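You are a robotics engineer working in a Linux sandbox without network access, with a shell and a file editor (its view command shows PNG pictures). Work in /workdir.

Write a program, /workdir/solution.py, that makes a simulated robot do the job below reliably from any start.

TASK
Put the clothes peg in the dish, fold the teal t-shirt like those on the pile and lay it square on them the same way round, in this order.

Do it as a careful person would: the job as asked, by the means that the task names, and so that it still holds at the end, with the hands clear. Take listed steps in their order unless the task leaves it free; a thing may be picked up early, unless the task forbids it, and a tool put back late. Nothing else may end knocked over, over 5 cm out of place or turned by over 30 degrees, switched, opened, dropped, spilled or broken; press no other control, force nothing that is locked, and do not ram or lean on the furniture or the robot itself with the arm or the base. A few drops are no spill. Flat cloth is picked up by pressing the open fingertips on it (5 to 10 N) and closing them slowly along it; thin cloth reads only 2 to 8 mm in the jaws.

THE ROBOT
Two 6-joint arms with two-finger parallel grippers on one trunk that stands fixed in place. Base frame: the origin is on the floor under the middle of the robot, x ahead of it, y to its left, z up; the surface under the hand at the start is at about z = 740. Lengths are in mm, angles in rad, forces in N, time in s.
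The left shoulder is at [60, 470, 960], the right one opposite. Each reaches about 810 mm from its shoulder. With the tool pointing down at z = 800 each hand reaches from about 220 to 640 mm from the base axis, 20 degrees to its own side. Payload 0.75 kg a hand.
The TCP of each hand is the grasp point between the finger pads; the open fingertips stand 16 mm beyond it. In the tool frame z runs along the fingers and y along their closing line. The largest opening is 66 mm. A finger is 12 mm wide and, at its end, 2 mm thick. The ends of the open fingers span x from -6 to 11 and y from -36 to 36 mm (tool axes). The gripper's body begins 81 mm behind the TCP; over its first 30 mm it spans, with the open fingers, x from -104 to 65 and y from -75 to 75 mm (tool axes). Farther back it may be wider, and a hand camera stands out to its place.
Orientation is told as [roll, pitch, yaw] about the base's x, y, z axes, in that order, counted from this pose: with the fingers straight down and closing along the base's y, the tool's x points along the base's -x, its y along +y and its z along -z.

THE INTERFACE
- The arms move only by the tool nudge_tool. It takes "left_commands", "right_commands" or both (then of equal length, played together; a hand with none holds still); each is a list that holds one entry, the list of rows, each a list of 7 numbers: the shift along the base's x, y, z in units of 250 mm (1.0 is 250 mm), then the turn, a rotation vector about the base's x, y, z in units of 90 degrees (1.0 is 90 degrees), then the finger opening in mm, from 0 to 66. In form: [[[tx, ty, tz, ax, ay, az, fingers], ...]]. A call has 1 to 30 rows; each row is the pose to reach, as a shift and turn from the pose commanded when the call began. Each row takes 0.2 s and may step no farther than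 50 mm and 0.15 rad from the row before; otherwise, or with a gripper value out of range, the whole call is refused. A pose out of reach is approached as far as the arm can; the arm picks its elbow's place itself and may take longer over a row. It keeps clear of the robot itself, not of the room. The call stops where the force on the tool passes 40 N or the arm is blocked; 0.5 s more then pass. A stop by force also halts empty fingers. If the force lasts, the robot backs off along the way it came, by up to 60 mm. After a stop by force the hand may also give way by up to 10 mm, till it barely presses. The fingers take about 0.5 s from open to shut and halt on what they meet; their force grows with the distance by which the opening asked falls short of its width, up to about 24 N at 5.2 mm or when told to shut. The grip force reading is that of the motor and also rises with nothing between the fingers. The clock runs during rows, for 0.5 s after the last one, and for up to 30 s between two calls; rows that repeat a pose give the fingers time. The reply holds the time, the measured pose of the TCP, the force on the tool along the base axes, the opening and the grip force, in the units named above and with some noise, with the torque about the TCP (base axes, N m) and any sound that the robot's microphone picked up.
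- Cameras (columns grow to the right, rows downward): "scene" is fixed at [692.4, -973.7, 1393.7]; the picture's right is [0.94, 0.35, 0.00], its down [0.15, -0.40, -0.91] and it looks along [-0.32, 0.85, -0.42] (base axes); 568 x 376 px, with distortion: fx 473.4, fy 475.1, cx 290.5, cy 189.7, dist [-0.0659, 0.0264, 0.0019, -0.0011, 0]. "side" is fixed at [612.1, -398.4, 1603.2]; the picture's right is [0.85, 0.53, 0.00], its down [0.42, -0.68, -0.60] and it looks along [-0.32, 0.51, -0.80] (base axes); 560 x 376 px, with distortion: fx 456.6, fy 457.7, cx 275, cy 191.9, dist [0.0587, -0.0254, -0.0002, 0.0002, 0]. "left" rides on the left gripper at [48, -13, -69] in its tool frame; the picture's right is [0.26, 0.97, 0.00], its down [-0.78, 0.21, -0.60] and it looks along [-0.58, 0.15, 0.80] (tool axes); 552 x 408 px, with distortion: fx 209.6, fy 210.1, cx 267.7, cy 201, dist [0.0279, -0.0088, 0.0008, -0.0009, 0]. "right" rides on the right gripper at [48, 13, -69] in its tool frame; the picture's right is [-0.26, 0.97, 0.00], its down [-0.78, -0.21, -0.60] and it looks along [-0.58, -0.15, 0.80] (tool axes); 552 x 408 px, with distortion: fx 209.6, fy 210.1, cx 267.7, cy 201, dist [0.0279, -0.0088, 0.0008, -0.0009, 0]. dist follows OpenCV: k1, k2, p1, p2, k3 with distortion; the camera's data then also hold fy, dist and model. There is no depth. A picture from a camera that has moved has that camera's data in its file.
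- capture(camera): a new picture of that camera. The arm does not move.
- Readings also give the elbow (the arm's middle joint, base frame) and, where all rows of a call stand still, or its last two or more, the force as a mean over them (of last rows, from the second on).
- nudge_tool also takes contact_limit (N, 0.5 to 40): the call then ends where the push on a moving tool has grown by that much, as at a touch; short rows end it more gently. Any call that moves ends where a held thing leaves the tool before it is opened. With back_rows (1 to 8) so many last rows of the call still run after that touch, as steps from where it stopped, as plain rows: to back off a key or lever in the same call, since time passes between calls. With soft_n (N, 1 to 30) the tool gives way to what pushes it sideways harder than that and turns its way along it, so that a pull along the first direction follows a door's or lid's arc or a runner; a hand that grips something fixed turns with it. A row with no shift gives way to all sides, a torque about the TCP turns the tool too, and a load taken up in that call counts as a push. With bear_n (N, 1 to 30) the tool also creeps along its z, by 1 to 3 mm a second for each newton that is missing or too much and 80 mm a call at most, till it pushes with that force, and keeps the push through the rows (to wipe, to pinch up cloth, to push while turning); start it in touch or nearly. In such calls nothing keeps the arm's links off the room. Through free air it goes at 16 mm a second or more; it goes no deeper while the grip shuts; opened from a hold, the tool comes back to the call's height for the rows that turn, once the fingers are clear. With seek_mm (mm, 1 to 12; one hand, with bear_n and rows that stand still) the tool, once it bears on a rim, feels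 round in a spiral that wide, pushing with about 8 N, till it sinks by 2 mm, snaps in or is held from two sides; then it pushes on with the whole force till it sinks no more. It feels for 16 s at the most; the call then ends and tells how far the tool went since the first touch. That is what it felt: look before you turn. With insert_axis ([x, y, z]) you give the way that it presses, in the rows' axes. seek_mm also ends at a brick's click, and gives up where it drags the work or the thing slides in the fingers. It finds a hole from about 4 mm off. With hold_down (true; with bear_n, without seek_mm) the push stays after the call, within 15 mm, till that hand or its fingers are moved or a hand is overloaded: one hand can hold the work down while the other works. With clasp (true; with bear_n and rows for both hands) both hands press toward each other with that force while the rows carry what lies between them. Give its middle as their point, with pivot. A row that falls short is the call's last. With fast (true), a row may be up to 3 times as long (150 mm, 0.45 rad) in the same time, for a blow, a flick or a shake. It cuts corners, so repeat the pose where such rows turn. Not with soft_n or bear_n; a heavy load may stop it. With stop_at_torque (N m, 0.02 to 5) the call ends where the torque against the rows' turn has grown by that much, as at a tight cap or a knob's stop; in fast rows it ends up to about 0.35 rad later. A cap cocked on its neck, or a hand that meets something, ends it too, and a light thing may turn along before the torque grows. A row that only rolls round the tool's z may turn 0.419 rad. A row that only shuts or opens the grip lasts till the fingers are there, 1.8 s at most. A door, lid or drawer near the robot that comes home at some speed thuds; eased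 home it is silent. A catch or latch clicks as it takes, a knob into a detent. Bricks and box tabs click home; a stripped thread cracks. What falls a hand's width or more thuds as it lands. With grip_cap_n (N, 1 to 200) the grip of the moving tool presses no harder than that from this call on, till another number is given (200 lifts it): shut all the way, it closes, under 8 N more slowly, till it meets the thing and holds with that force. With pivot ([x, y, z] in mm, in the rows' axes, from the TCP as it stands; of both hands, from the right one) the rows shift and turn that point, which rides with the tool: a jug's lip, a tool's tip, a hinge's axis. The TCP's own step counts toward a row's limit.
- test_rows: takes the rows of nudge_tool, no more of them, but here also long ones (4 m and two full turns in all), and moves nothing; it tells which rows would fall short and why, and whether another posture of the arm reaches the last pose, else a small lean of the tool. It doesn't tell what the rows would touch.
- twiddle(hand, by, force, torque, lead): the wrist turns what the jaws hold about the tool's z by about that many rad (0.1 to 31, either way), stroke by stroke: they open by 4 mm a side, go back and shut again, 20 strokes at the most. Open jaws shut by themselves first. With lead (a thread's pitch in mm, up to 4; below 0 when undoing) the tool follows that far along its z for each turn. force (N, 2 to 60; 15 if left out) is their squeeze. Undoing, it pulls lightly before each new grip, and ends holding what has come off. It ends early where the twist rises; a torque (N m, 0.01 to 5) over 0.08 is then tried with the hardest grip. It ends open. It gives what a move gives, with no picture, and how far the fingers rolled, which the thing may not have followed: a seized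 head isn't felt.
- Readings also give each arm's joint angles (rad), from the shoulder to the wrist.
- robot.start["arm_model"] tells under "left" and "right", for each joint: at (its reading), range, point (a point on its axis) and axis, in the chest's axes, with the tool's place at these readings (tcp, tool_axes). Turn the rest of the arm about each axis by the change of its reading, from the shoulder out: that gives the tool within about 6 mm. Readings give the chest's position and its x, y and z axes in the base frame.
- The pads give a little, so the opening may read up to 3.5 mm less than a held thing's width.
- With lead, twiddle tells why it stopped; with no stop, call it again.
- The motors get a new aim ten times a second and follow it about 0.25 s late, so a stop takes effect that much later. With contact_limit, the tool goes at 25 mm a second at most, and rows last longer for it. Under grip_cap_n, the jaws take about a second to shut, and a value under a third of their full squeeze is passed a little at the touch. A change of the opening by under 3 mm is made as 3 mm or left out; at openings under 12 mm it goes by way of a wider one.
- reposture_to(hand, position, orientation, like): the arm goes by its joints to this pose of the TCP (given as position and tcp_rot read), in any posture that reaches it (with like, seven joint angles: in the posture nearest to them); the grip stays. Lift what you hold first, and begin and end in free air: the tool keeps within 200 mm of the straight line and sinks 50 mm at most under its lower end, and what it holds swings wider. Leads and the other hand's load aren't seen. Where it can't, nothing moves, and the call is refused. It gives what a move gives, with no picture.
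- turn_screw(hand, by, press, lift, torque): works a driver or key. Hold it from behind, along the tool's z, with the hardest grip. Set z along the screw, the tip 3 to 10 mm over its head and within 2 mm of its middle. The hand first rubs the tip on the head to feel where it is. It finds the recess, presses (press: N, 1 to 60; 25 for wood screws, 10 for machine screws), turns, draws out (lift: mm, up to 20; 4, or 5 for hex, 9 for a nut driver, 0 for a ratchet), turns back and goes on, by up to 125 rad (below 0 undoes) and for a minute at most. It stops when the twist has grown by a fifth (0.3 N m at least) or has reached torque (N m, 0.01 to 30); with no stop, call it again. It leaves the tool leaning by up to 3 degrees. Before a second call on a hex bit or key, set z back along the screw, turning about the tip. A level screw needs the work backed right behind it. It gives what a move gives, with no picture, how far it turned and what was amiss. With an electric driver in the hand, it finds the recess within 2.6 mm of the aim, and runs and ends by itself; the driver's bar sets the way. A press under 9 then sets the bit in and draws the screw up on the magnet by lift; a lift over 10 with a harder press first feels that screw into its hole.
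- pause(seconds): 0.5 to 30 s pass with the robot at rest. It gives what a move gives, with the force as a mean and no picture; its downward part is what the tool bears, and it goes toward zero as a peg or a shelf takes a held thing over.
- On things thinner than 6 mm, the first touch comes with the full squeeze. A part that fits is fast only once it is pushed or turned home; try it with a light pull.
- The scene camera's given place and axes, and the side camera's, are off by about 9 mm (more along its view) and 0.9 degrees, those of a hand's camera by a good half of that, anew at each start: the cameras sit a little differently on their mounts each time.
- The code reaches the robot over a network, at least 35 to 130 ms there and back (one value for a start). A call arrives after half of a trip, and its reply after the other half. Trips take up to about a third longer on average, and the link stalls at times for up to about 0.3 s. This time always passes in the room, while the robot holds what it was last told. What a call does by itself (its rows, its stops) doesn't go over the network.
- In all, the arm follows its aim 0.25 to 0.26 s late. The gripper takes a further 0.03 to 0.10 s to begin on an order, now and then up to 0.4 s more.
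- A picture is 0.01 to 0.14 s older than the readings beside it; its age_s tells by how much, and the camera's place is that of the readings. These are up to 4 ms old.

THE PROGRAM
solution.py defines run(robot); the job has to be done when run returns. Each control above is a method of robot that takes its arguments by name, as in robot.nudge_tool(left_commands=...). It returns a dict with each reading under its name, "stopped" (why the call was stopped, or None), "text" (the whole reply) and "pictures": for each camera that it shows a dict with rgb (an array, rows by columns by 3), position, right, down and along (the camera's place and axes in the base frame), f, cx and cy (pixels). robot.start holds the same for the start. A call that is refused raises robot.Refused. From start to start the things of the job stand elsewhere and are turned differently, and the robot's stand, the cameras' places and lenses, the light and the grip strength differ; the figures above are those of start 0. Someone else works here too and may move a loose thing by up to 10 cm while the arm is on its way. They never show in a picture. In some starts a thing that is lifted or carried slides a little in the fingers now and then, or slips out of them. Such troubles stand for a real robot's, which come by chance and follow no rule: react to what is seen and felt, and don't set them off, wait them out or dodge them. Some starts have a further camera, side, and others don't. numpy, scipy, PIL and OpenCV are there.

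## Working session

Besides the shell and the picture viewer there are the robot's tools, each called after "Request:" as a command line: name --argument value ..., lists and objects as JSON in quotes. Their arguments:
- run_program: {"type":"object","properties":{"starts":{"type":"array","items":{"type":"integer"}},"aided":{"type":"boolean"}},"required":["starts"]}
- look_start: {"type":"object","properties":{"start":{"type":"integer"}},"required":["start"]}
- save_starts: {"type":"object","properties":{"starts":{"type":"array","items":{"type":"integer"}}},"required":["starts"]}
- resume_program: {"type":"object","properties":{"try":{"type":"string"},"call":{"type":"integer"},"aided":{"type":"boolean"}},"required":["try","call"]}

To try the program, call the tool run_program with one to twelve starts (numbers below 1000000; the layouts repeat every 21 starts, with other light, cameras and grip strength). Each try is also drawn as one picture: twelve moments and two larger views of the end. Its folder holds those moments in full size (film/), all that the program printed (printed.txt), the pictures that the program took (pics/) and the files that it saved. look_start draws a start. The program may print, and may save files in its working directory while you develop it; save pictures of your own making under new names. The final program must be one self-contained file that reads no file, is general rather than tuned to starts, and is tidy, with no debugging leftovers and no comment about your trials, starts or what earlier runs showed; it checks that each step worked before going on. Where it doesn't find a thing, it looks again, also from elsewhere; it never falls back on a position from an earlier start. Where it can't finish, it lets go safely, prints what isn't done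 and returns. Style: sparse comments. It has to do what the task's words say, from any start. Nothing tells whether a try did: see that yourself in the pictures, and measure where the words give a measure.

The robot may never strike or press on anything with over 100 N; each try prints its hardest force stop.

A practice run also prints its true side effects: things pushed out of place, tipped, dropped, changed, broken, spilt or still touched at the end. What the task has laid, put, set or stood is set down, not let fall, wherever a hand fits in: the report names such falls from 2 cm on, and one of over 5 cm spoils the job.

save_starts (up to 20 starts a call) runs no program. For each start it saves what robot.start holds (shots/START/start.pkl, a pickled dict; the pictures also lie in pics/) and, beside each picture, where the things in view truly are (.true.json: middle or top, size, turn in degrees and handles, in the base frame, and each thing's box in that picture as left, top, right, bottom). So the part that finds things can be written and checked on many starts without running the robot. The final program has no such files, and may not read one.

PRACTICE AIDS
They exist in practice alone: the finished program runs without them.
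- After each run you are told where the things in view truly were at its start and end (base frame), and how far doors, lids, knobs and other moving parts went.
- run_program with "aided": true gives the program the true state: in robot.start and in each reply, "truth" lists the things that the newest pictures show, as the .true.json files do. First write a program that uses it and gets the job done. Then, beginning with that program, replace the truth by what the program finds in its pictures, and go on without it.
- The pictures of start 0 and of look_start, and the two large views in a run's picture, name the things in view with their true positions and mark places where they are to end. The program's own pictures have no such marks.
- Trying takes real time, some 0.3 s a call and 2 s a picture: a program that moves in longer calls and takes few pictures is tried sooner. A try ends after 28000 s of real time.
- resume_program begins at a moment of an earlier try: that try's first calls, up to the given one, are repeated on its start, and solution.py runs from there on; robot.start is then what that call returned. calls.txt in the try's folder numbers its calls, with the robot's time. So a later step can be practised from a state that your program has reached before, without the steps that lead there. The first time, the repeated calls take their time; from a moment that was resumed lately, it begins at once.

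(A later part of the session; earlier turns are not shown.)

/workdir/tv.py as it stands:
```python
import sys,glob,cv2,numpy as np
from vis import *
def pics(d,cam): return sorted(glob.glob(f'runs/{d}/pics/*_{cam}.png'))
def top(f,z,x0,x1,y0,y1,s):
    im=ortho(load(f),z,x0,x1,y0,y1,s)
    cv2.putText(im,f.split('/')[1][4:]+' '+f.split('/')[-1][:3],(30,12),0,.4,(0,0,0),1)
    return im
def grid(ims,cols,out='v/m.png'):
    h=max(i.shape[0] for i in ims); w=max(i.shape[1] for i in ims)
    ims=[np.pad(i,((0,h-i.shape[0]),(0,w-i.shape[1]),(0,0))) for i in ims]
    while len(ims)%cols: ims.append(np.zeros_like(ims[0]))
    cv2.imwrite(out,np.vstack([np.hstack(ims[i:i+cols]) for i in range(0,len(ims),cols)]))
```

```bash
cd /workdir && cat c_vis.py c_vis2.py | head -520; cat dev.py; cat sum.sh; cat look1.py
```

```text
# ---------------------------------------------------------------- pictures

def blur(a, sigma):
    return cv2.GaussianBlur(a.astype(np.float32), (0, 0), sigma)


def morph(mask, op, r):
    disc = cv2.getStructuringElement(cv2.MORPH_ELLIPSE, (2 * r + 1, 2 * r + 1))
    return cv2.morphologyEx(mask.astype(np.uint8), op, disc) > 0


def nearest_rotation(columns):
    u, _, vt = np.linalg.svd(np.array(columns, float).T)
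    return u @ vt


def camera_mount(hand):
    s = SIDE[hand]
    axes = nearest_rotation([[0.26 * s, 0.97, 0], [-0.78, 0.21 * s, -0.6], [-0.58, 0.15 * s, 0.8]])
    return vec(48, -13 * s, -69), axes


class Picture:
    def __init__(self, data, hand=None):
        self.rgb = np.asarray(data["rgb"])
        self.hand = hand
        self.eye = vec(*data["position"])
        self.axes = nearest_rotation([data["right"], data["down"], data["along"]])
        self.K = np.array([[data["f"], 0, data["cx"]], [0, data.get("fy", data["f"]), data["cy"]], [0, 0, 1.0]])
        self.dist = vec(*data.get("dist", [0] * 5))
        self.pivot = self.eye
        self.free = np.ones(self.rgb.shape[:2], bool)
        if hand:
            seat, axes = camera_mount(hand)
            self.tool = self.axes @ axes.T
            self.pivot = self.eye - self.tool @ seat
        r, g, b = np.moveaxis(blur(self.rgb, 0.7), -1, 0)
        self.warm = warm = (r > 1.02 * g) & (r > 1.12 * b)
        self.light = np.percentile(r[warm], 75) if warm.sum() > 1500 else 170.0
        self.wood = warm & (r > 0.36 * self.light)
        self.teal = (0.6 * g + 0.4 * b - r > 4 + 0.02 * g) & (g > 0.92 * b) & (g > 1.14 * r)
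        self.yellow = warm & (b < 0.45 * r) & (g - b > 0.57 * (r - b)) & (r > 0.25 * self.light)
        self.dish = np.zeros(warm.shape, np.uint8)
        walls = morph(morph(self.yellow, cv2.MORPH_OPEN, 1), cv2.MORPH_CLOSE, 2).astype(np.uint8)
        for line in cv2.findContours(walls, cv2.RETR_EXTERNAL, cv2.CHAIN_APPROX_SIMPLE)[0]:
            cv2.fillConvexPoly(self.dish, cv2.convexHull(line), 1)
        self.dish = self.dish > 0

    def rays(self, px):
        n = cv2.undistortPoints(np.asarray(px, float).reshape(-1, 1, 2), self.K, self.dist).reshape(-1, 2)
        return np.c_[n, np.ones(len(n))] @ self.axes.T

    def ground(self, px, height):
        return hit(self.eye, self.rays(px), height)

    def project(self, points):
        q = (points - self.eye) @ self.axes
        x, y = np.moveaxis(q[..., :2] / np.maximum(q[..., 2:], 1.0), -1, 0)
        r2 = x * x + y * y
        k1, k2, p1, p2, k3 = self.dist
        g = 1 + r2 * (k1 + r2 * (k2 + r2 * k3))
        u = x * g + 2 * p1 * x * y + p2 * (r2 + 2 * x * x)
        v = y * g + 2 * p2 * x * y + p1 * (r2 + 2 * y * y)
        px = np.stack([u, v], -1) * np.diag(self.K)[:2] + self.K[:2, 2]
        return np.where((r2 < 3.2)[..., None], px, -99).astype(np.float32)

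    def sample(self, image, points):
        px = self.project(points)
        return cv2.remap(image.astype(np.float32), px[..., 0], px[..., 1], cv2.INTER_LINEAR)

    def correct(self, rotation, shift):
        self.eye = self.pivot + rotation @ (self.eye + self.tool @ shift - self.pivot)
        self.axes = rotation @ self.axes

    def fingertips(self, shift):
        seat, axes = camera_mount(self.hand)
        corners = np.array([vec(9, s * 33 - SIDE[self.hand], 13.5) for s in (-1, 1)]) - seat
        q = (corners - shift) @ axes @ self.K.T
        return corners, q[:, :2] / q[:, 2:]

    def mask_fingers(self, shift):
        """Marks what the wide-open fingers hide."""
        s = SIDE[self.hand]
        shapes = ([(7, -7), (-320, -4), (-320, 300), (-150, 300), (9, 26)],
                  [(0, -9), (260, 105), (260, 300), (42, 300), (-15, 16)])
        hidden = np.zeros(self.free.shape, np.uint8)
        for tip, shape in zip(self.fingertips(shift)[1][::s], shapes):
            cv2.fillPoly(hidden, [np.int32(tip + np.array(shape) * (s, 1))], 1)
        self.free = hidden == 0

    def rim(self, mask):
        """Rays through a mask's border, and through points just outside it."""
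        mask = morph(mask, cv2.MORPH_OPEN, 1)
        lines = cv2.findContours(mask.astype(np.uint8), cv2.RETR_EXTERNAL, cv2.CHAIN_APPROX_NONE)[0]
        q = np.vstack([c[::2, 0] for c in lines if len(c) > 30] + [np.zeros((1, 2), int)])
        soft = blur(mask, 2)
        n = -np.c_[cv2.Sobel(soft, -1, 1, 0)[q[:, 1], q[:, 0]], cv2.Sobel(soft, -1, 0, 1)[q[:, 1], q[:, 0]]]
        n /= np.linalg.norm(n, axis=1, keepdims=True) + 1e-9
        inside = ((q > 4) & (q < np.array(mask.shape[::-1]) - 5)).all(1)
        q, n = q[inside], n[inside]
        x, y = np.rint(q + 4 * n).astype(int).T
        keep = self.free[y, x] & self.free[q[:, 1], q[:, 0]] & self.wood[y, x]
        q, n = q[keep] + 0.5 * n[keep], n[keep]
        if len(q) < 10:
            return np.zeros((0, 3)), np.zeros((0, 3))
        return self.rays(q), self.rays(q + np.c_[-n[:, 1], n[:, 0]])


def hit(eye, rays, height):
    return eye + rays * (TABLE + height - eye[2]) / np.minimum(rays[:, 2:], -1e-3)


def mount_shift(pic):
    """How far a hand camera sits off its seat (tool axes), from where it sees the open fingertips."""
    corners, expected = pic.fingertips(np.zeros(3))
    dark = morph(blur(pic.rgb.max(-1), 0.7) < 0.3 * pic.light + 4, cv2.MORPH_OPEN, 1).astype(np.uint8)
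    normal, moment = 0.002 * np.eye(3), np.zeros(3)
    for s, corner, (u, v) in zip((-1, 1), corners, np.rint(expected).astype(int)):
        labels = cv2.connectedComponents(dark[v - 36:v + 48, u - 42:u + 43])[1]
        low = labels[-1][labels[-1] > 0]
        if not len(low):
            return None
        y, x = np.nonzero(labels == np.bincount(low).argmax())
        out = -y - 0.8 * s * x
        found = np.c_[x - 42, y - 36][out >= out.max() - 1].mean(0)
        if np.abs(found).max() > 33:
            return None
        ray = unit(pic.rays(found + (u, v))[0] @ pic.tool)
        across = np.eye(3) - np.outer(ray, ray)
        normal += across
        moment += across @ corner
    return np.linalg.solve(normal, moment)


def grain_turn(pic):
    """Turn about the base's x and z that makes the table's grain run straight along y."""
    seen = morph(pic.wood & pic.free & ~pic.yellow, cv2.MORPH_ERODE, 3)
    log = np.log(pic.rgb.sum(-1) + 20.0)
    fine, coarse = (blur(log * seen, s) / np.maximum(blur(seen, s), 1e-3) for s in (0.7, 2.5))
    grain = np.clip(fine - coarse, -0.04, 0.04)
    seen = morph(seen, cv2.MORPH_ERODE, 2)
    y, x = np.nonzero(seen)
    if len(x) < 12000:
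        return None
    rays = pic.rays(np.c_[x, y])
    steep = rays[:, 2] < -0.3 * np.linalg.norm(rays, axis=1)
    x, y, rays = x[steep], y[steep], rays[steep]
    gx, gy = cv2.Sobel(grain, -1, 1, 0) * seen, cv2.Sobel(grain, -1, 0, 1) * seen
    a, b, c = (blur(m, 5)[y, x] for m in (gx * gx, gx * gy, gy * gy))
    lined = np.hypot(a - c, 2 * b) > 0.6 * (a + c)
    if lined.sum() < 1500:
        return None
    angle = 0.5 * np.arctan2(2 * b, a - c)[lined]
    n = np.cross(rays[lined], np.c_[-np.sin(angle), np.cos(angle), 0 * angle] @ pic.axes.T)
    n /= np.linalg.norm(n, axis=1, keepdims=True)
    slope, w = np.c_[-n[:, 2], n[:, 0]], np.zeros(2)
    for spread in (0.12, 0.08, 0.05, 0.03, 0.03):
        miss = n[:, 1] + slope @ w
        weighted = slope.T / (1 + (miss / spread) ** 2) ** 2
        w -= np.linalg.solve(weighted @ slope + 0.01 * np.eye(2), weighted @ miss)
    values = grain[y, x] / grain[y, x].std()

    def smear(w, step):
        d = rays @ turn(w[0], 0, w[1]).T
        band = np.arctan2(d[:, 0], -d[:, 2]) / step
        band -= band.min()
        i, f = np.r_[band, band + 1].astype(int), np.r_[1 - band % 1, band % 1]
        return -np.sum(np.bincount(i, f * np.tile(values, 2)) ** 2 / (np.bincount(i, f) + 30))

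    for step in (0.008, 0.004):
        simplex = w + 2 * step * np.array([[0, 0], [1, 0], [0, 1]])
        best = minimize(smear, w, (step,), "Nelder-Mead", options=dict(initial_simplex=simplex, xatol=3e-4, fatol=50))
        w = best.x
    return w if -best.fun > 0.08 * len(values) and np.abs(w).max() < 0.2 else None


def search(pics, colour, outline, height, yaws, taken=()):
    """Rough pose (x, y, yaw) of an outline among the patches of a colour, or None."""
    cell, size = 6.0, 50
    xs, ys = np.arange(-200, 1150, cell), np.arange(-900, 1100, cell)
    grid = np.stack(np.meshgrid(xs, ys, [TABLE + height], indexing="ij"), -1)[:, :, 0]
    yes, no = np.zeros((2,) + grid.shape[:2], np.float32)
    for pic in pics:
        weight = 3.0 if pic.hand else 1.0
        mask = getattr(pic, colour)
        yes += weight * pic.sample(mask & pic.free, grid)
        no += weight * pic.sample(pic.wood & ~mask & pic.free, grid)
    votes = (yes - no) / (yes + no + 0.3)
    for pose, shape in taken:
        corners = np.array([place(pose, *q)[:2] for q in shape])
        cv2.fillPoly(votes, [np.int32((corners - (xs[0], ys[0]))[:, ::-1] / cell)], -0.3)
    middle = (outline.max(0) + outline.min(0)) / 2
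    best = (0.35, None)
    for yaw in yaws:
        corners = np.array([place((0, 0, yaw), *q)[:2] for q in outline - middle])
        inner = np.zeros((2 * size + 1,) * 2, np.float32)
        cv2.fillPoly(inner, [np.int32(np.rint(corners[:, ::-1] / cell + size))], 1)
        ring = morph(inner, cv2.MORPH_DILATE, 4) - inner
        score = cv2.filter2D(votes, -1, 0.75 * inner / inner.sum() - 0.25 * ring / ring.sum())
        i, j = np.unravel_index(score.argmax(), score.shape)
        if score[i, j] > best[0]:
            best = (score[i, j], vec(*place((xs[i], ys[j], yaw), *-middle)[:2], yaw))
    return best[1]


def fit(pic, colour, outline, heights, guess, reach=30.0, focus=None):
    """Pose of an outline that best meets a colour's border in a picture, or None.

    The camera's tilt is fitted with it. With focus (a point, a radius) only the border near there counts.
    """
    rays, beside = pic.rim(getattr(pic, colour))
    edges = np.roll(outline, -1, 0) - outline
    lengths = np.linalg.norm(edges, axis=1)
    normals = np.c_[-edges[:, 1], edges[:, 0]] / lengths[:, None]
    middle = outline.mean(0) if focus is None else local(guess, focus[0])
    centre = place(guess, *middle)

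    def pose_of(x):
        return vec(*place((*(centre[:2] + x[:2]), guess[2] + x[2]), *-middle)[:2], guess[2] + x[2])

    def points(x, rays, height):
        tilt = turn(x[3], x[4], 0)
        eye = pic.pivot + tilt @ (pic.eye - pic.pivot) + (0, 0, x[5])
        return local(pose_of(x), hit(eye, rays @ tilt.T, height))

    x = np.zeros(6)
    prior = vec(reach, reach, 0.15, 0.02, 0.045, 3)
    for gate in (1.6 * reach, reach, 0.6 * reach, 10, 6, 5):
        low = points(x, rays, heights[0])
        along = points(x, beside, heights[0]) - low
        outward = np.c_[-along[:, 1], along[:, 0]] / (np.linalg.norm(along, axis=1, keepdims=True) + 1e-9)
        offsets = np.array([points(x, rays, h)[:, None] - outline for h in heights])
        level = (offsets * normals).sum(-1).argmin(0)
        offset = np.take_along_axis(offsets, level[None, ..., None], 0)[0]
        share = np.clip((offset * edges).sum(-1) / lengths ** 2, 0, 1)
        gap = np.linalg.norm(offset - share[..., None] * edges, axis=-1) + 1e3 * (outward @ normals.T < 0.6)
        keep = gap.min(1) < gate
        if focus is not None:
            keep &= np.linalg.norm(low - middle, axis=1) < focus[1]
        if keep.sum() < 25:
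            return None
        edge = gap.argmin(1)[keep]
        height = np.array(heights)[level[keep, edge]][:, None]
        noise = (2 + 0.012 * np.linalg.norm(hit(pic.eye, rays[keep], 0) - pic.eye, axis=1)) * (keep.sum() / 80) ** 0.5

        def misses(x):
            return ((points(x, rays[keep], height) - outline[edge]) * normals[edge]).sum(1)

        def residuals(x):
            e = misses(x)
            return np.r_[e / noise / (1 + (3 * e / gate) ** 2) ** 0.25, x / prior]

        x = least_squares(residuals, x, x_scale=prior, max_nfev=15).x
    spread = np.linalg.eigvalsh(normals[edge].T @ normals[edge])[0]
    return pose_of(x) if spread > 4 else None




def patch(pose, us, vs, height):
    """Grid of base-frame points over a thing, rows along u and columns along v."""
    return place(pose, us[:, None, None], vs[None, :, None], height)


def find_peg(pic, near, radius):
    """Pose of the peg, headed toward its knob: a short dark slot between two wooden legs."""
    span = np.arange(-radius - 80, radius + 80.0)
    points = patch((*near[:2], 0), span, span, 12)
    sharp = np.linalg.norm(points - pic.eye, axis=-1) < 560
    light = pic.sample(np.log(pic.rgb[..., 0] + 12.0), points)
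    wood = pic.sample(pic.warm & pic.free & ~pic.yellow, points) * sharp
    centre, size = (len(span) / 2, len(span) / 2), light.shape

    def shifted(a, du, dv):
        return np.roll(a, (-du, -dv), (0, 1))

    def slots(angle):
        M = cv2.getRotationMatrix2D(centre, -np.degrees(angle), 1)
        grey, warm = (cv2.warpAffine(a, M, size) for a in (light, wood))
        line, legs = cv2.blur(grey, (3, 15)), cv2.blur(warm, (3, 45))
        depth = np.minimum(shifted(line, 0, 5), shifted(line, 0, -5)) - line
        inner = [shifted(depth, d, 0) for d in (-18, 0, 18)]
        score = 0.5 * (np.min(inner, 0) + np.mean(inner, 0))
        score -= np.clip(np.maximum(shifted(depth, 45, 0), shifted(depth, -45, 0)), 0, 9)
        score *= (np.minimum(shifted(legs, 0, 5), shifted(legs, 0, -5)) > 0.8) & inside
        i, j = np.unravel_index(score.argmax(), size)
        return score[i, j], angle, i, j, grey, warm

    inside = np.hypot(span[:, None], span) < radius
    best = max(map(slots, np.arange(0, PI, PI / 24)), key=lambda s: s[0])
    score, angle, i, j, grey, warm = max(map(slots, best[1] + np.arange(-3, 4) * 0.025), key=lambda s: s[0])
    pic.score = score  # dev
    if score < 0.17:
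        return None
    relief = np.abs(cv2.Sobel(blur(grey, 1), -1, 1, 0)) * morph(warm > 0.5, cv2.MORPH_ERODE, 2)
    knob = 1 if relief[i + 35:i + 70, j - 10:j + 11].sum() > relief[i - 70:i - 35, j - 10:j + 11].sum() else -1
    return vec(*place((*near[:2], angle), span[i] + 17 * knob, span[j])[:2], angle + (knob < 0) * PI)


class Emblem:
    """The print on a shirt, remembered from one picture to find the shirt's pose in others."""

    def __init__(self, pic, pose, us, height):
        self.us, self.vs = np.arange(*us, 2.0), np.arange(-66, 67, 2.0)
        self.ink, self.seen = self.read(pic, pose, self.us, self.vs, height)

    @staticmethod
    def read(pic, pose, us, vs, height):
        r, g, _ = np.moveaxis(blur(pic.rgb, 0.7), -1, 0)
        plain = np.median((r / (g + 8))[pic.teal]) if pic.teal.any() else 0.4
        ink = np.clip((r / (g + 8) - plain) / (1 - plain) * 1.4 - 0.2, 0, 1)
        points = patch(pose, us, vs, height)
        seen = pic.sample(pic.free & (g > 0.2 * pic.light), points)
        return blur(pic.sample(ink, points) * seen, 1.2), seen

    def locate(self, pic, guess, focus, height, margin=20):
        us, vs = (a[0] + 2.0 * np.arange(-margin, len(a) + margin) for a in (self.us, self.vs))
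        u, v = local(guess, focus)
        weight = np.float32(self.seen / (1 + ((self.us[:, None] - u) ** 2 + (self.vs - v) ** 2) / 70 ** 2))
        best = (0.55, None)
        for yaw in np.arange(-0.15, 0.151, 0.015):
            pose = vec(*place((*focus[:2], guess[2] + yaw), -u, -v)[:2], guess[2] + yaw)
            ink, seen = self.read(pic, pose, us, vs, height)
            both, theirs, mine = (cv2.matchTemplate(a, b * weight, cv2.TM_CCORR) for a, b in
                                  ((ink, self.ink), (ink * ink, np.float32(1)), (seen, self.ink ** 2)))
            score = both / np.sqrt(np.abs(theirs * mine) + 1)
            i, j = np.unravel_index(score.argmax(), score.shape)
            if score[i, j] > best[0]:
                best = (score[i, j], vec(*place(pose, 2 * (i - margin), 2 * (j - margin))[:2], pose[2]))
        pic.score = best[0]  # dev
        return best[1]


def edge_of(pic, pose, u, side, height=4.0):
    """How far from a thing's centre line the cloth ends at u on that side, or None."""
    vs = np.arange(50, 170.0)
    points = patch(pose, u + np.arange(-24, 25, 4.0), side * vs, height)
    bare = (pic.sample(pic.warm & pic.free, points) > 0.5) & (pic.sample(pic.teal, points) < 0.5)
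    cloth = pic.sample(pic.teal & pic.free, points) > 0.5
    found = [vs[i] - 1 for i, row in zip(bare.argmax(1), cloth) if row[max(i - 8, 0):i].any()]
    return np.median(found) if len(found) > 3 else None


def extent(pic, pose, height):
    """Where the cloth around a pose ends: [[near, right], [far, left]]."""
    span = np.arange(-190, 191, 2.0)
    cloth = morph(pic.sample(pic.teal & pic.free, patch(pose, span, span, height)) > 0.5, cv2.MORPH_OPEN, 2)
    labels = cv2.connectedComponents(cloth.astype(np.uint8))[1]
    points = span[np.argwhere(labels == np.bincount(labels[cloth], minlength=1).argmax())]
    return np.array([points.min(0), points.max(0)])
import numpy as np, time, sys, os, pickle, json
T0=time.time(); N=[0]; TRUTH=[[]]
def fmt(a):
    if isinstance(a,(np.ndarray,list,tuple)): return '['+','.join(fmt(x) for x in a)+']'
    if isinstance(a,dict): return ' '.join(f'{k}:{fmt(v)}' for k,v in a.items())
    if isinstance(a,(float,np.floating)): return f'{a:.0f}' if abs(a)>=10 else f'{a:.1f}' if abs(a)>=2 else f'{a:.2f}'
    return str(a)
def note(*a):
    with open('notes.txt','a') as f: print('   ',*map(fmt,a),file=f)
def who():
    f=sys._getframe(2); o=[]
    while f and f.f_code.co_name!='run':
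        if f.f_code.co_name not in('move','play','go','shift','<dictcomp>'): o.append(f.f_code.co_name)
        f=f.f_back
    return '<'.join(o[:2])
def log(s,hands):
    N[0]+=1; L=s.last
    o=f"[{N[0]}] {who()} t={L['time_s']:.0f}"
    f=lambda v:','.join(f'{x:.0f}' for x in v)
    for h in hands: o+=f" |{h[0]} {f(s.tip(h))} lag={f(s.aim(h)-s.tip(h))} F={f(L[h+'_ft_force'])} gap={L[h+'_finger_gap']}"
    extra=[l.replace('out of reach, approached as far as the arm can','OUT')[:150] for l in L['text'].split('\n') if not l.startswith(('left_','right_','chest','time_s','stops so')) and 'joints allow' not in l]
    with open('notes.txt','a') as f: print(o,*extra,file=f)
def seen(reply,pic):
    N[0]+=1; TRUTH[0]=reply.get('truth',[]); pic.n=N[0]
    np.save(f'cam{N[0]:03d}.npy',np.vstack([pic.eye,pic.axes.T,pic.pivot]))
    with open('notes.txt','a') as f: print(f'[{N[0]}] pic {pic.hand} {who()}',file=f)
def snap(robot,tag,cams=('side',)):
    for c in cams:
        try: r=robot.capture(camera=c)
        except robot.Refused: r=robot.capture(camera='scene')
        N[0]+=1; TRUTH[0]=r.get('truth',[])
        import cv2
        for k,p in r['pictures'].items():
            cv2.imwrite(f'snap_{tag}_{k}.png',np.asarray(p['rgb'])[:,:,::-1])
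            json.dump({a:(np.asarray(b).tolist()) for a,b in p.items() if a!='rgb'},open(f'snap_{tag}_{k}.json','w'))
    for t in TRUTH[0]:
        if t['name']=='teal t-shirt': note('TRUE',tag,'shirt',t['own_corners'],'neck',t['neck'],'top',t['top_z'])
        elif t['name'].startswith('folded'): note('TRUE',tag,'pile',t['centre'],t['yaw']+90)
def variant():
    return int(os.getcwd().split('start')[-1].split('_')[0])//21

def save(job,tag):
    a=job.arms
    d={k:v for k,v in job.__dict__.items() if k not in('robot','arms') and type(v).__name__!='Emblem'}
    em={k:v.__dict__ for k,v in job.__dict__.items() if type(v).__name__=='Emblem'}
    pickle.dump((d,em,{k:v for k,v in a.__dict__.items() if k not in('robot','last')}),open(f'state_{tag}.pkl','wb'))
    note('SAVED',tag,'after call',N[0])
def restore(job,tag,run,Emblem):
    import glob
    k=os.getcwd().split('start')[-1].split('_')[0]
    d,em,a=pickle.load(open(f'/workdir/runs/{run}_start{k}/state_{tag}.pkl','rb'))
    job.__dict__.update(d); job.arms.__dict__.update(a)
    for n,v in em.items():
        e=Emblem.__new__(Emblem); e.__dict__.update(v); setattr(job,n,e)

def corners(job,tag,yaw=None):
    import cv2
    from base import local,vec,HANDS
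    robot,arms=job.robot,job.arms
    r=robot.capture(camera='side' if 'side' in robot.start['pictures'] or job.__dict__.get('has_side') else 'scene'); N[0]+=1
    p=next(iter(r['pictures'].values()))
    cv2.imwrite(f'snap_{tag}.png',np.asarray(p['rgb'])[:,:,::-1])
    T=r.get('truth',[]); t=[t for t in T if t['name']=='teal t-shirt']
    if not t: return
    t=t[0]; P=sorted([t for t in T if t['name'].startswith('folded')],key=lambda t:-t['centre'][2])
    if yaw is None:
        if not P: return
        pose=vec(*P[0]['centre'][:2],np.radians(P[0]['yaw']+90))
    else: pose=vec(*((arms.tip('left')+arms.tip('right'))/2)[:2],yaw)
    note('C',tag,[[*local(pose,vec(*c)),c[2]-740] for c in t['own_corners']+[t['neck']]],t['top_z'],[arms.gap(h) for h in HANDS], [[*q['centre'][:2],q['yaw']+90] for q in P] if yaw is None else '')
for r in "$@"; do echo == $r; grep -E "edges|  edge |packet|  off|C (pushed|laid)|rror|stopped|NOT|OUT|^    pinched.*\[(left|right)|rouble" runs/$r/notes.txt | sed -E 's/C pushed \[\[.*\]\] [0-9]+ \[[0-9,.]*\]/pushed/; s/ \[6[0-9.]*,6[0-9.]*\]//; s/^ +//; s/^(C laid.*) \[\[.*$/\1/' | cut -c1-150; grep "^    pinched" runs/$r/notes.txt | tail -1 | awk '{print "gaps",$NF}'; doneimport sys
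from rp import *
def pile_pics(r):
    S={p.n:p for p in shots(r)}; L=open(f'runs/{r}/notes.txt').read().split('\n'); n=None; last=None; out={}
    for l in L:
        m=re.match(r'\[(\d+)\] pic',l)
        if m: n=int(m[1])
        if l.startswith('    pile') and l.split()[-1]!='None': last=(S[n],vec(*eval(l.split()[-1])))
        if l.startswith('    packet'): last=(S[n],vec(*eval(l.split()[1])))
        m=re.match(r'    C (laid|end)',l)
        if m: out[m[1]]=last
    return out
if __name__=='__main__':
    ims=[];b=[]
    for r in sys.argv[1:]:
        p=named(r,'strip'); 
        ims.append(frame(p[-1],vec(438,28,.2),4,(250,-250),(150,-150),1.55) if p else np.zeros((9,9,3),np.uint8))
        P=pile_pics(r)
        if 'laid' in P:
            im=frame(*P['laid'],55,(150,-150),(150,-150),.78); cv2.putText(im,r,(5,15),0,.5,(255,255,255),1); b.append(im)
    grid(ims,8,'v/a.png'); grid(b,4,'v/b.png')
    A,B=cv2.imread('v/a.png'),cv2.imread('v/b.png'); w=max(A.shape[1],B.shape[1])
    cv2.imwrite('v/m.png',np.vstack([np.pad(i,((0,0),(0,w-i.shape[1]),(0,0))) for i in (A,B)]))
```

```bash
cd /workdir && ls runs | tail -40; bash sum.sh runs/018_* 2>&1 | cut -c1-260 | head -150
```

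```text
008_start31
008_start46
008_start68
008_start90
009_start0
009_start25
009_start43
009_start65
010_start0
010_start25
010_start43
010_start65
011_start0
011_start25
011_start43
011_start65
012_start43
013_start43
014_start43
015_start43
016_start0
016_start25
016_start43
016_start65
017_start24
017_start26
017_start27
017_start29
017_start33
017_start36
017_start43
017_start65
018_start24
018_start28
018_start29
018_start30
018_start32
018_start34
018_start36
018_start65
== runs/018_start24
grep: runs/runs/018_start24/notes.txt: No such file or directory
grep: runs/runs/018_start24/notes.txt: No such file or directory
== runs/018_start28
grep: runs/runs/018_start28/notes.txt: No such file or directory
grep: runs/runs/018_start28/notes.txt: No such file or directory
== runs/018_start29
grep: runs/runs/018_start29/notes.txt: No such file or directory
grep: runs/runs/018_start29/notes.txt: No such file or directory
== runs/018_start30
grep: runs/runs/018_start30/notes.txt: No such file or directory
grep: runs/runs/018_start30/notes.txt: No such file or directory
== runs/018_start32
grep: runs/runs/018_start32/notes.txt: No such file or directory
grep: runs/runs/018_start32/notes.txt: No such file or directory
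== runs/018_start34
grep: runs/runs/018_start34/notes.txt: No such file or directory
grep: runs/runs/018_start34/notes.txt: No such file or directory
== runs/018_start36
grep: runs/runs/018_start36/notes.txt: No such file or directory
grep: runs/runs/018_start36/notes.txt: No such file or directory
== runs/018_start65
grep: runs/runs/018_start65/notes.txt: No such file or directory
grep: runs/runs/018_start65/notes.txt: No such file or directory
```

```bash
cd /workdir && bash sum.sh $(cd runs; ls -d 018_*) 2>&1 | cut -c1-200
```

```text
== 018_start24
edges [[94,92,93,95,nan],[94,92,89,87,85]]
edge [318,540,-0.05] [308,539,-0.13] 1.00 86
pushed [[333,234,5.0],[336,244,3.0]]
off left:-0.43 right:-1.56 67
packet [346,232,0.08] [[-0.24,1.99],0.12] 0.88 [[-14,-30],[8.0,14]]
C laid [[91,16,50],[50,-75,43],[79,-27,45],[38,-33,56],[102,24,50]] 820
edge [333,236,0.08] [340,222,0.05] 0.95 101
pushed [[303,542,11],[310,535,7.0]]
gaps [5.4,3.8]
== 018_start28
edges [[88,89,87,89,94],[95,89,90,86,86]]
edge [373,458,0.07] [363,450,0.04] 1.00 85
pushed [[362,244,0.00],[363,248,-2.0]]
off left:0.56 right:-2.7 63
packet [370,238,0.01] [[11,9.4],0.12] 0.87 [[-12,-4.0],[18,18]]
C laid [[80,57,47],[63,-63,48],[46,-22,46],[48,-46,58],[113,10,43]] 816
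edge [357,248,-0.03] [380,247,0.12] 0.85 94
pushed [[344,447,7.0],[349,446,5.0]]
gaps [4.7,5.0]
== 018_start29
edges [[nan,103,101,99,nan],[54,74,89,87,84]]
edge [338,453,-0.04] [354,454,-0.03] 1.00 88
pushed [[343,233,-3.0],[344,236,-5.0]]
off left:-3.0 right:-0.53 70
packet [332,239,-0.05] [[1.00,-22],-0.14] 0.90 [[-12,-34],[20,14]]
C laid [[73,70,43],[82,-85,49],[48,-24,57],[70,3.7,47],[123,-41,63]] 827
edge [339,239,-0.06] [345,230,-0.21] 0.93 77
pushed [[347,454,3.0],[355,437,-3.0]]
gaps [3.5,3.5]
== 018_start30
edges [[nan,100,95,93,nan],[84,81,80,80,83]]
edge [354,445,0.04] [350,453,0.01] 0.99 84
pushed [[349,230,-1.00],[348,250,-3.0]]
off left:-0.49 right:-2.7 63
packet [347,231,-0.02] [[-2.5,-10],0.15] 0.91 [[-30,-14],[0.00,-8.0]]
C laid [[85,14,48],[53,-28,54],[54,-12,60],[39,-47,69],[95,14,50]] 822
edge [352,218,-0.05] [346,232,-0.01] 0.81 80
pushed [[358,446,-2.0],[359,436,-3.0]]
gaps [4.7,5.5]
== 018_start32
edges [[nan,95,92,94,nan],[96,84,84,81,81]]
edge [356,454,0.04] [362,458,0.05] 1.00 87
pushed [[358,245,-3.0],[360,248,-4.0]]
off left:-1.47 right:-3.0 62
packet [349,247,-0.04] [[3.5,4.5],0.12] 0.89 [[-10,-4.0],[2.0,34]]
C laid [[80,97,46],[100,-47,47],[24,44,46],[60,13,47],[95,4.0,44]] 814
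edge [355,251,-0.03] [359,251,0.01] 0.94 82
pushed [[361,452,0.00],[364,444,-2.0]]
gaps [4.8,8.2]
== 018_start34
pinched  [right] [3.0,2.1]
edges [[nan,87,90,92,98],[117,110,105,96,89]]
edge [308,413,-0.07] [310,421,-0.06] 1.00 89
pushed [[335,251,8.0],[334,261,5.0]]
off left:-2.3 right:-0.95 75
packet [340,252,0.14] [[16,0.96],0.06] 0.90 [[-6.0,-24],[22,16]]
C laid [[64,39,50],[71,-92,51],[48,-36,48],[68,-27,53],[119,6.5,38]] 816
edge [333,249,0.16] [363,263,0.31] 0.84 107
pushed [[292,421,9.0],[291,418,9.0]]
gaps [4.6,7.1]
== 018_start36
edges [[100,94,90,88,nan],[91,90,91,89,88]]
edge [373,546,0.02] [356,565,-0.04] 1.00 88
pushed [[375,230,3.0],[371,266,1.00]]
off left:2.00 right:-1.81 64
packet [379,228,0.06] [[1.08,6.2],0.15] 0.81 [[-6.0,-16],[10,-4.0]]
C laid [[92,40,51],[95,-82,48],[55,28,49],[40,-41,56],[101,23,48]] 825
edge [379,228,0.07] [368,238,0.22] 0.84 103
pushed [[365,564,3.0],[366,557,1.00]]
gaps [5.0,4.3]
== 018_start65
edges [[nan,90,88,87,nan],[102,99,99,97,96]]
edge [355,545,0.06] [351,552,0.05] 1.00 86
[76] follow<push_pile t=130 |l 348,394,742 lag=0,0,0 F=1,2,5 gap=66.0 stopped in row 3 (left hand): the force on the tool passed its limit at 47 N (th
pushed [[349,287,0.00],[351,292,-2.0]]
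edge [334,288,-0.01] [340,298,0.02] 1.00 89
pushed [[354,267,3.0],[359,273,2.0]]
off left:1.52 right:-1.46 68
[106] fold_onto_pile t=191 |l 526,339,991 lag=2,2,4 F=-8,-3,-1 gap=5.3 |r 523,203,981 lag=1,0,9 F=-0,-2,7 gap=6.0 right hand OUT: row 22 (row 22: join
raise Trouble("the shirt slipped from the fingers or the arms were stopped")
<run_path>.Trouble: the shirt slipped from the fingers or the arms were stopped
gaps [5.5,6.2]
```

```bash
cd /workdir && bash sum.sh $(cd runs; ls -d 016_* 017_*) 2>&1 | cut -c1-200
```

```text
== 016_start0
edges [[None,81,84,88,149],[111,104,99,94,89]]
edge 88
off left:0.65 right:1.27 67 [7.6,5.3]
C laid [[98,34,49],[99,-51,47],[37,-17,49],[48,-35,62],[99,11,46]] 814
edge 66
gaps []
== 016_start25
edges [[None,88,89,95,154],[100,93,92,86,80]]
edge 90
off left:0.15 right:-0.93 69 [5.8,5.3]
C laid [[90,47,49],[89,-60,46],[58,-12,46],[67,-9.2,54],[107,21,43]] 817
edge 80
gaps []
== 016_start43
edges [[None,88,84,83,148],[99,98,98,97,96]]
edge 99
[55] push_pile<bring_pile t=104 |l 325,381,760 lag=0,0,0 F=2,-1,0 gap=65.9 stopped in row 16 (left hand): the force on the tool passed its limit at 40
off left:2.8 right:-2.4 63 [5.1,4.1]
C laid [[102,83,57],[93,-53,49],[54,31,48],[46,-12,61],[95,30,60]] 818
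edge 89
gaps []
== 016_start65
edges [[None,97,89,84,145],[77,83,88,89,92]]
edge 90
[70] push_pile<bring_pile t=125 |l 328,357,762 lag=0,0,0 F=2,-1,-0 gap=66.0 stopped in row 23 (left hand): the force on the tool passed its limit at 4
[87] pinch<take_cloth t=152 |l 448,92,748 lag=0,0,0 F=2,-0,2 gap=5.0 |r 466,-28,749 lag=0,0,0 F=0,1,2 gap=10.8 stopped in row 8 (right hand): the held
off left:2.2 right:2.3 64 [4.3,5.0]
C laid [[113,49,48],[113,-32,56],[53,32,50],[55,-41,69],[100,13,51]] 824
edge 61
gaps []
== 017_start24
[4] press<pick_peg t=6 |r 237,-124,739 lag=1,-0,-11 F=-0,1,3 gap=40.3 right hand OUT: row 3 (row 3: the arm would meet the robot's body; short by 3.0 
[5] press<pick_peg t=6 |r 237,-124,738 lag=1,-0,-11 F=0,0,5 gap=40.3 right hand OUT: row 1 (row 1: the arm would meet the robot's body; short by 5.0 m
[44] pinch<take_cloth t=66 |l 591,224,742 lag=0,0,0 F=1,-1,4 gap=7.4 |r 252,26,738 lag=0,0,0 F=-0,-4,2 gap=6.4 stopped in row 8 (right hand): the held
edges [[89,89,90,91,nan],[103,102,100,97,97]]
edge 84
pushed [[295,239,-2.0],[294,239,-4.0]]
pinched left:[421,93,740] [right] [4.8,3.2]
off left:3.4 right:3.9 63
C laid [[90,-3.9,47],[40,-82,53],[53,16,59],[52,-39,53],[130,12,45]] 823
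edge 95
pushed [[288,539,0.00],[288,537,0.00]]
gaps [4.8,8.3]
== 017_start26
edges [[94,94,91,88,nan],[86,89,92,95,98]]
edge 92
pushed [[349,252,-1.00],[349,256,-4.0]]
off left:1.70 right:-0.65 74
C laid [[101,46,47],[93,-63,46],[50,-33,48],[50,-19,51],[107,-3.1,43]] 820
edge 59
pushed [[357,430,2.0],[358,423,-1.00]]
gaps [4.1,4.3]
== 017_start27
edges [[nan,86,88,89,nan],[104,nan,nan,93,91]]
edge 86
pushed [[344,253,-2.0],[346,256,-4.0]]
off left:0.96 right:-2.6 66
C laid [[109,69,52],[81,-80,46],[39,-34,50],[73,-15,53],[109,-15,43]] 820
edge 111
pushed [[338,433,6.0],[345,430,2.0]]
gaps [7.4,4.8]
== 017_start29
edges [[92,99,102,103,nan],[93,81,79,73,68]]
edge 94
pushed [[357,239,-1.00],[356,241,-3.0]]
off left:-0.61 right:-1.57 64
C laid [[78,31,54],[100,-60,52],[35,7.6,50],[60,-9.0,58],[100,-27,45]] 817
edge 72
pushed [[366,444,-2.0],[365,439,-2.0]]
gaps [5.9,4.2]
== 017_start33
edges [[102,94,89,85,nan],[86,91,93,93,97]]
edge 87
pushed [[291,238,-1.00],[291,245,-6.0]]
off left:3.2 right:0.64 61
C laid [[113,50,46],[97,-54,47],[43,-21,49],[26,-69,56],[111,-13,47]] 819
edge 89
pushed [[303,428,5.0],[305,426,2.0]]
gaps [6.1,5.4]
== 017_start36
edges [[90,84,80,76,nan],[95,95,94,89,91]]
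edge 99
[77] follow<push_pile t=131 |l 381,462,758 lag=0,0,0 F=0,-1,2 gap=65.5 stopped in row 3 (left hand): the force on the tool passed its limit at 40 N (t
pushed [[348,329,-17],[350,356,-15]]
edge 115
pushed [[318,237,-19],[320,263,-16]]
edge 92
pushed [[332,262,0.00],[323,266,-12]]
off left:5.8 right:-1.52 60
C laid [[127,54,48],[107,-80,50],[41,46,51],[38,-57,57],[106,12,49]] 824
edge 99
pushed [[319,547,20],[314,544,14]]
gaps [6.1,4.3]
== 017_start43
edges [[87,83,82,83,nan],[105,104,100,99,98]]
edge 87
pushed [[290,242,-4.0],[292,244,-6.0]]
pinched left:[444,85,740] [right] [4.1,2.7]
off left:3.1 right:-3.0 60
C laid [[114,45,57],[93,-57,51],[39,-11,56],[32,-53,64],[103,12,54]] 819
edge 84
pushed [[302,438,4.0],[307,438,3.0]]
gaps [4.1,5.4]
== 017_start65
edges [[nan,84,81,79,nan],[103,100,100,99,100]]
edge 89
pushed [[352,252,-4.0],[352,269,-5.0]]
off left:0.72 right:1.94 66
C laid [[120,56,49],[115,-26,55],[44,23,48],[94,24,47],[102,-2.7,55]] 819
edge 81
pushed [[369,536,0.00],[370,534,1.00]]
gaps [4.3,7.7]
```

```bash
cd /workdir && rm -f v/m.png && python3 look1.py $(cd runs; ls -d 018_*) && cp v/m.png v/m018.png && python3 look1.py $(cd runs; ls -d 017_*) && cp v/m.png v/m017.png; cat rp.py; ls runs/018_start24 runs/018_start24/film | head -80
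```

```text
from base import *
import glob,cv2
from vis import load
from tv import grid
def shots(run):
    """corrected hand pictures of a run: list of (call, Picture)"""
    fs=sorted(f for f in glob.glob(f'runs/{run}/pics/*.png') if f.endswith(('left.png','right.png')) and '/000_' not in f)
    cs=sorted(glob.glob(f'runs/{run}/cam*.npy')); out=[]
    L=[l for l in open(f'runs/{run}/notes.txt') if l.startswith('    look')]
    for f,c in zip(fs,cs):
        h=f.split('_')[-1][:-4]; p=Picture(load(f),h); a=np.load(c)
        m=[l for l in L if f'look {h}' in l][-1].split()[-1]
        p.mask_fingers(np.zeros(3) if m=='None' else vec(*eval(m)))
        p.eye,p.axes,p.pivot=a[0],a[1:4].T,a[4]; p.n=int(c[-7:-4]); p.f=f; out.append(p)
    return out
def masks(p,s=.6):
    im=p.rgb[:,:,::-1].copy(); 
    for m,c in ((p.dish,(0,0,255)),(p.teal,(255,255,0)),(p.wood,(255,0,255))):
        im[m&~morph(m,cv2.MORPH_ERODE,1)]=c
    return cv2.resize(im,None,fx=s,fy=s,interpolation=cv2.INTER_AREA)
def frame(p,pose,h,us=(150,-150),vs=(130,-130),s=1.):
    return p.sample(p.rgb[:,:,::-1],patch(pose,np.arange(*us,-s),np.arange(*vs,-s),h)).astype(np.uint8)
def draw(im,outline,u0=150,v0=130,s=1.,c=(0,0,255)):
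    cv2.polylines(im,[np.int32(np.rint((vec(u0,v0)-outline)[:,::-1]/s))],True,c,1); return im
def named(run,tag):
    """pictures taken just before a note that begins with tag"""
    S={p.n:p for p in shots(run)}; out=[]; n=None
    for l in open(f'runs/{run}/notes.txt'):
        m=re.match(r'\[(\d+)\] pic',l)
        if m: n=int(m[1])
        if l.strip().startswith(tag): out.append(S[n])
    return out
runs/018_start24:
calls.txt
cam002.npy
cam016.npy
cam024.npy
cam030.npy
cam033.npy
cam035.npy
cam037.npy
cam046.npy
cam061.npy
cam064.npy
cam066.npy
cam080.npy
cam082.npy
cam085.npy
cam088.npy
cam090.npy
cam110.npy
cam113.npy
cam127.npy
film
film.png
notes.txt
pics
printed.txt
snap_end.png
snap_laid.png
snap_pushed.png
snap_strip_side.json
snap_strip_side.png
solution.py
state_pinched.pkl

runs/018_start24/film:
00_0s.png
01_17s.png
02_29s.png
03_49s.png
04_61s.png
05_80s.png
06_95s.png
07_119s.png
08_134s.png
09_164s.png
10_184s.png
11_213s.png
```

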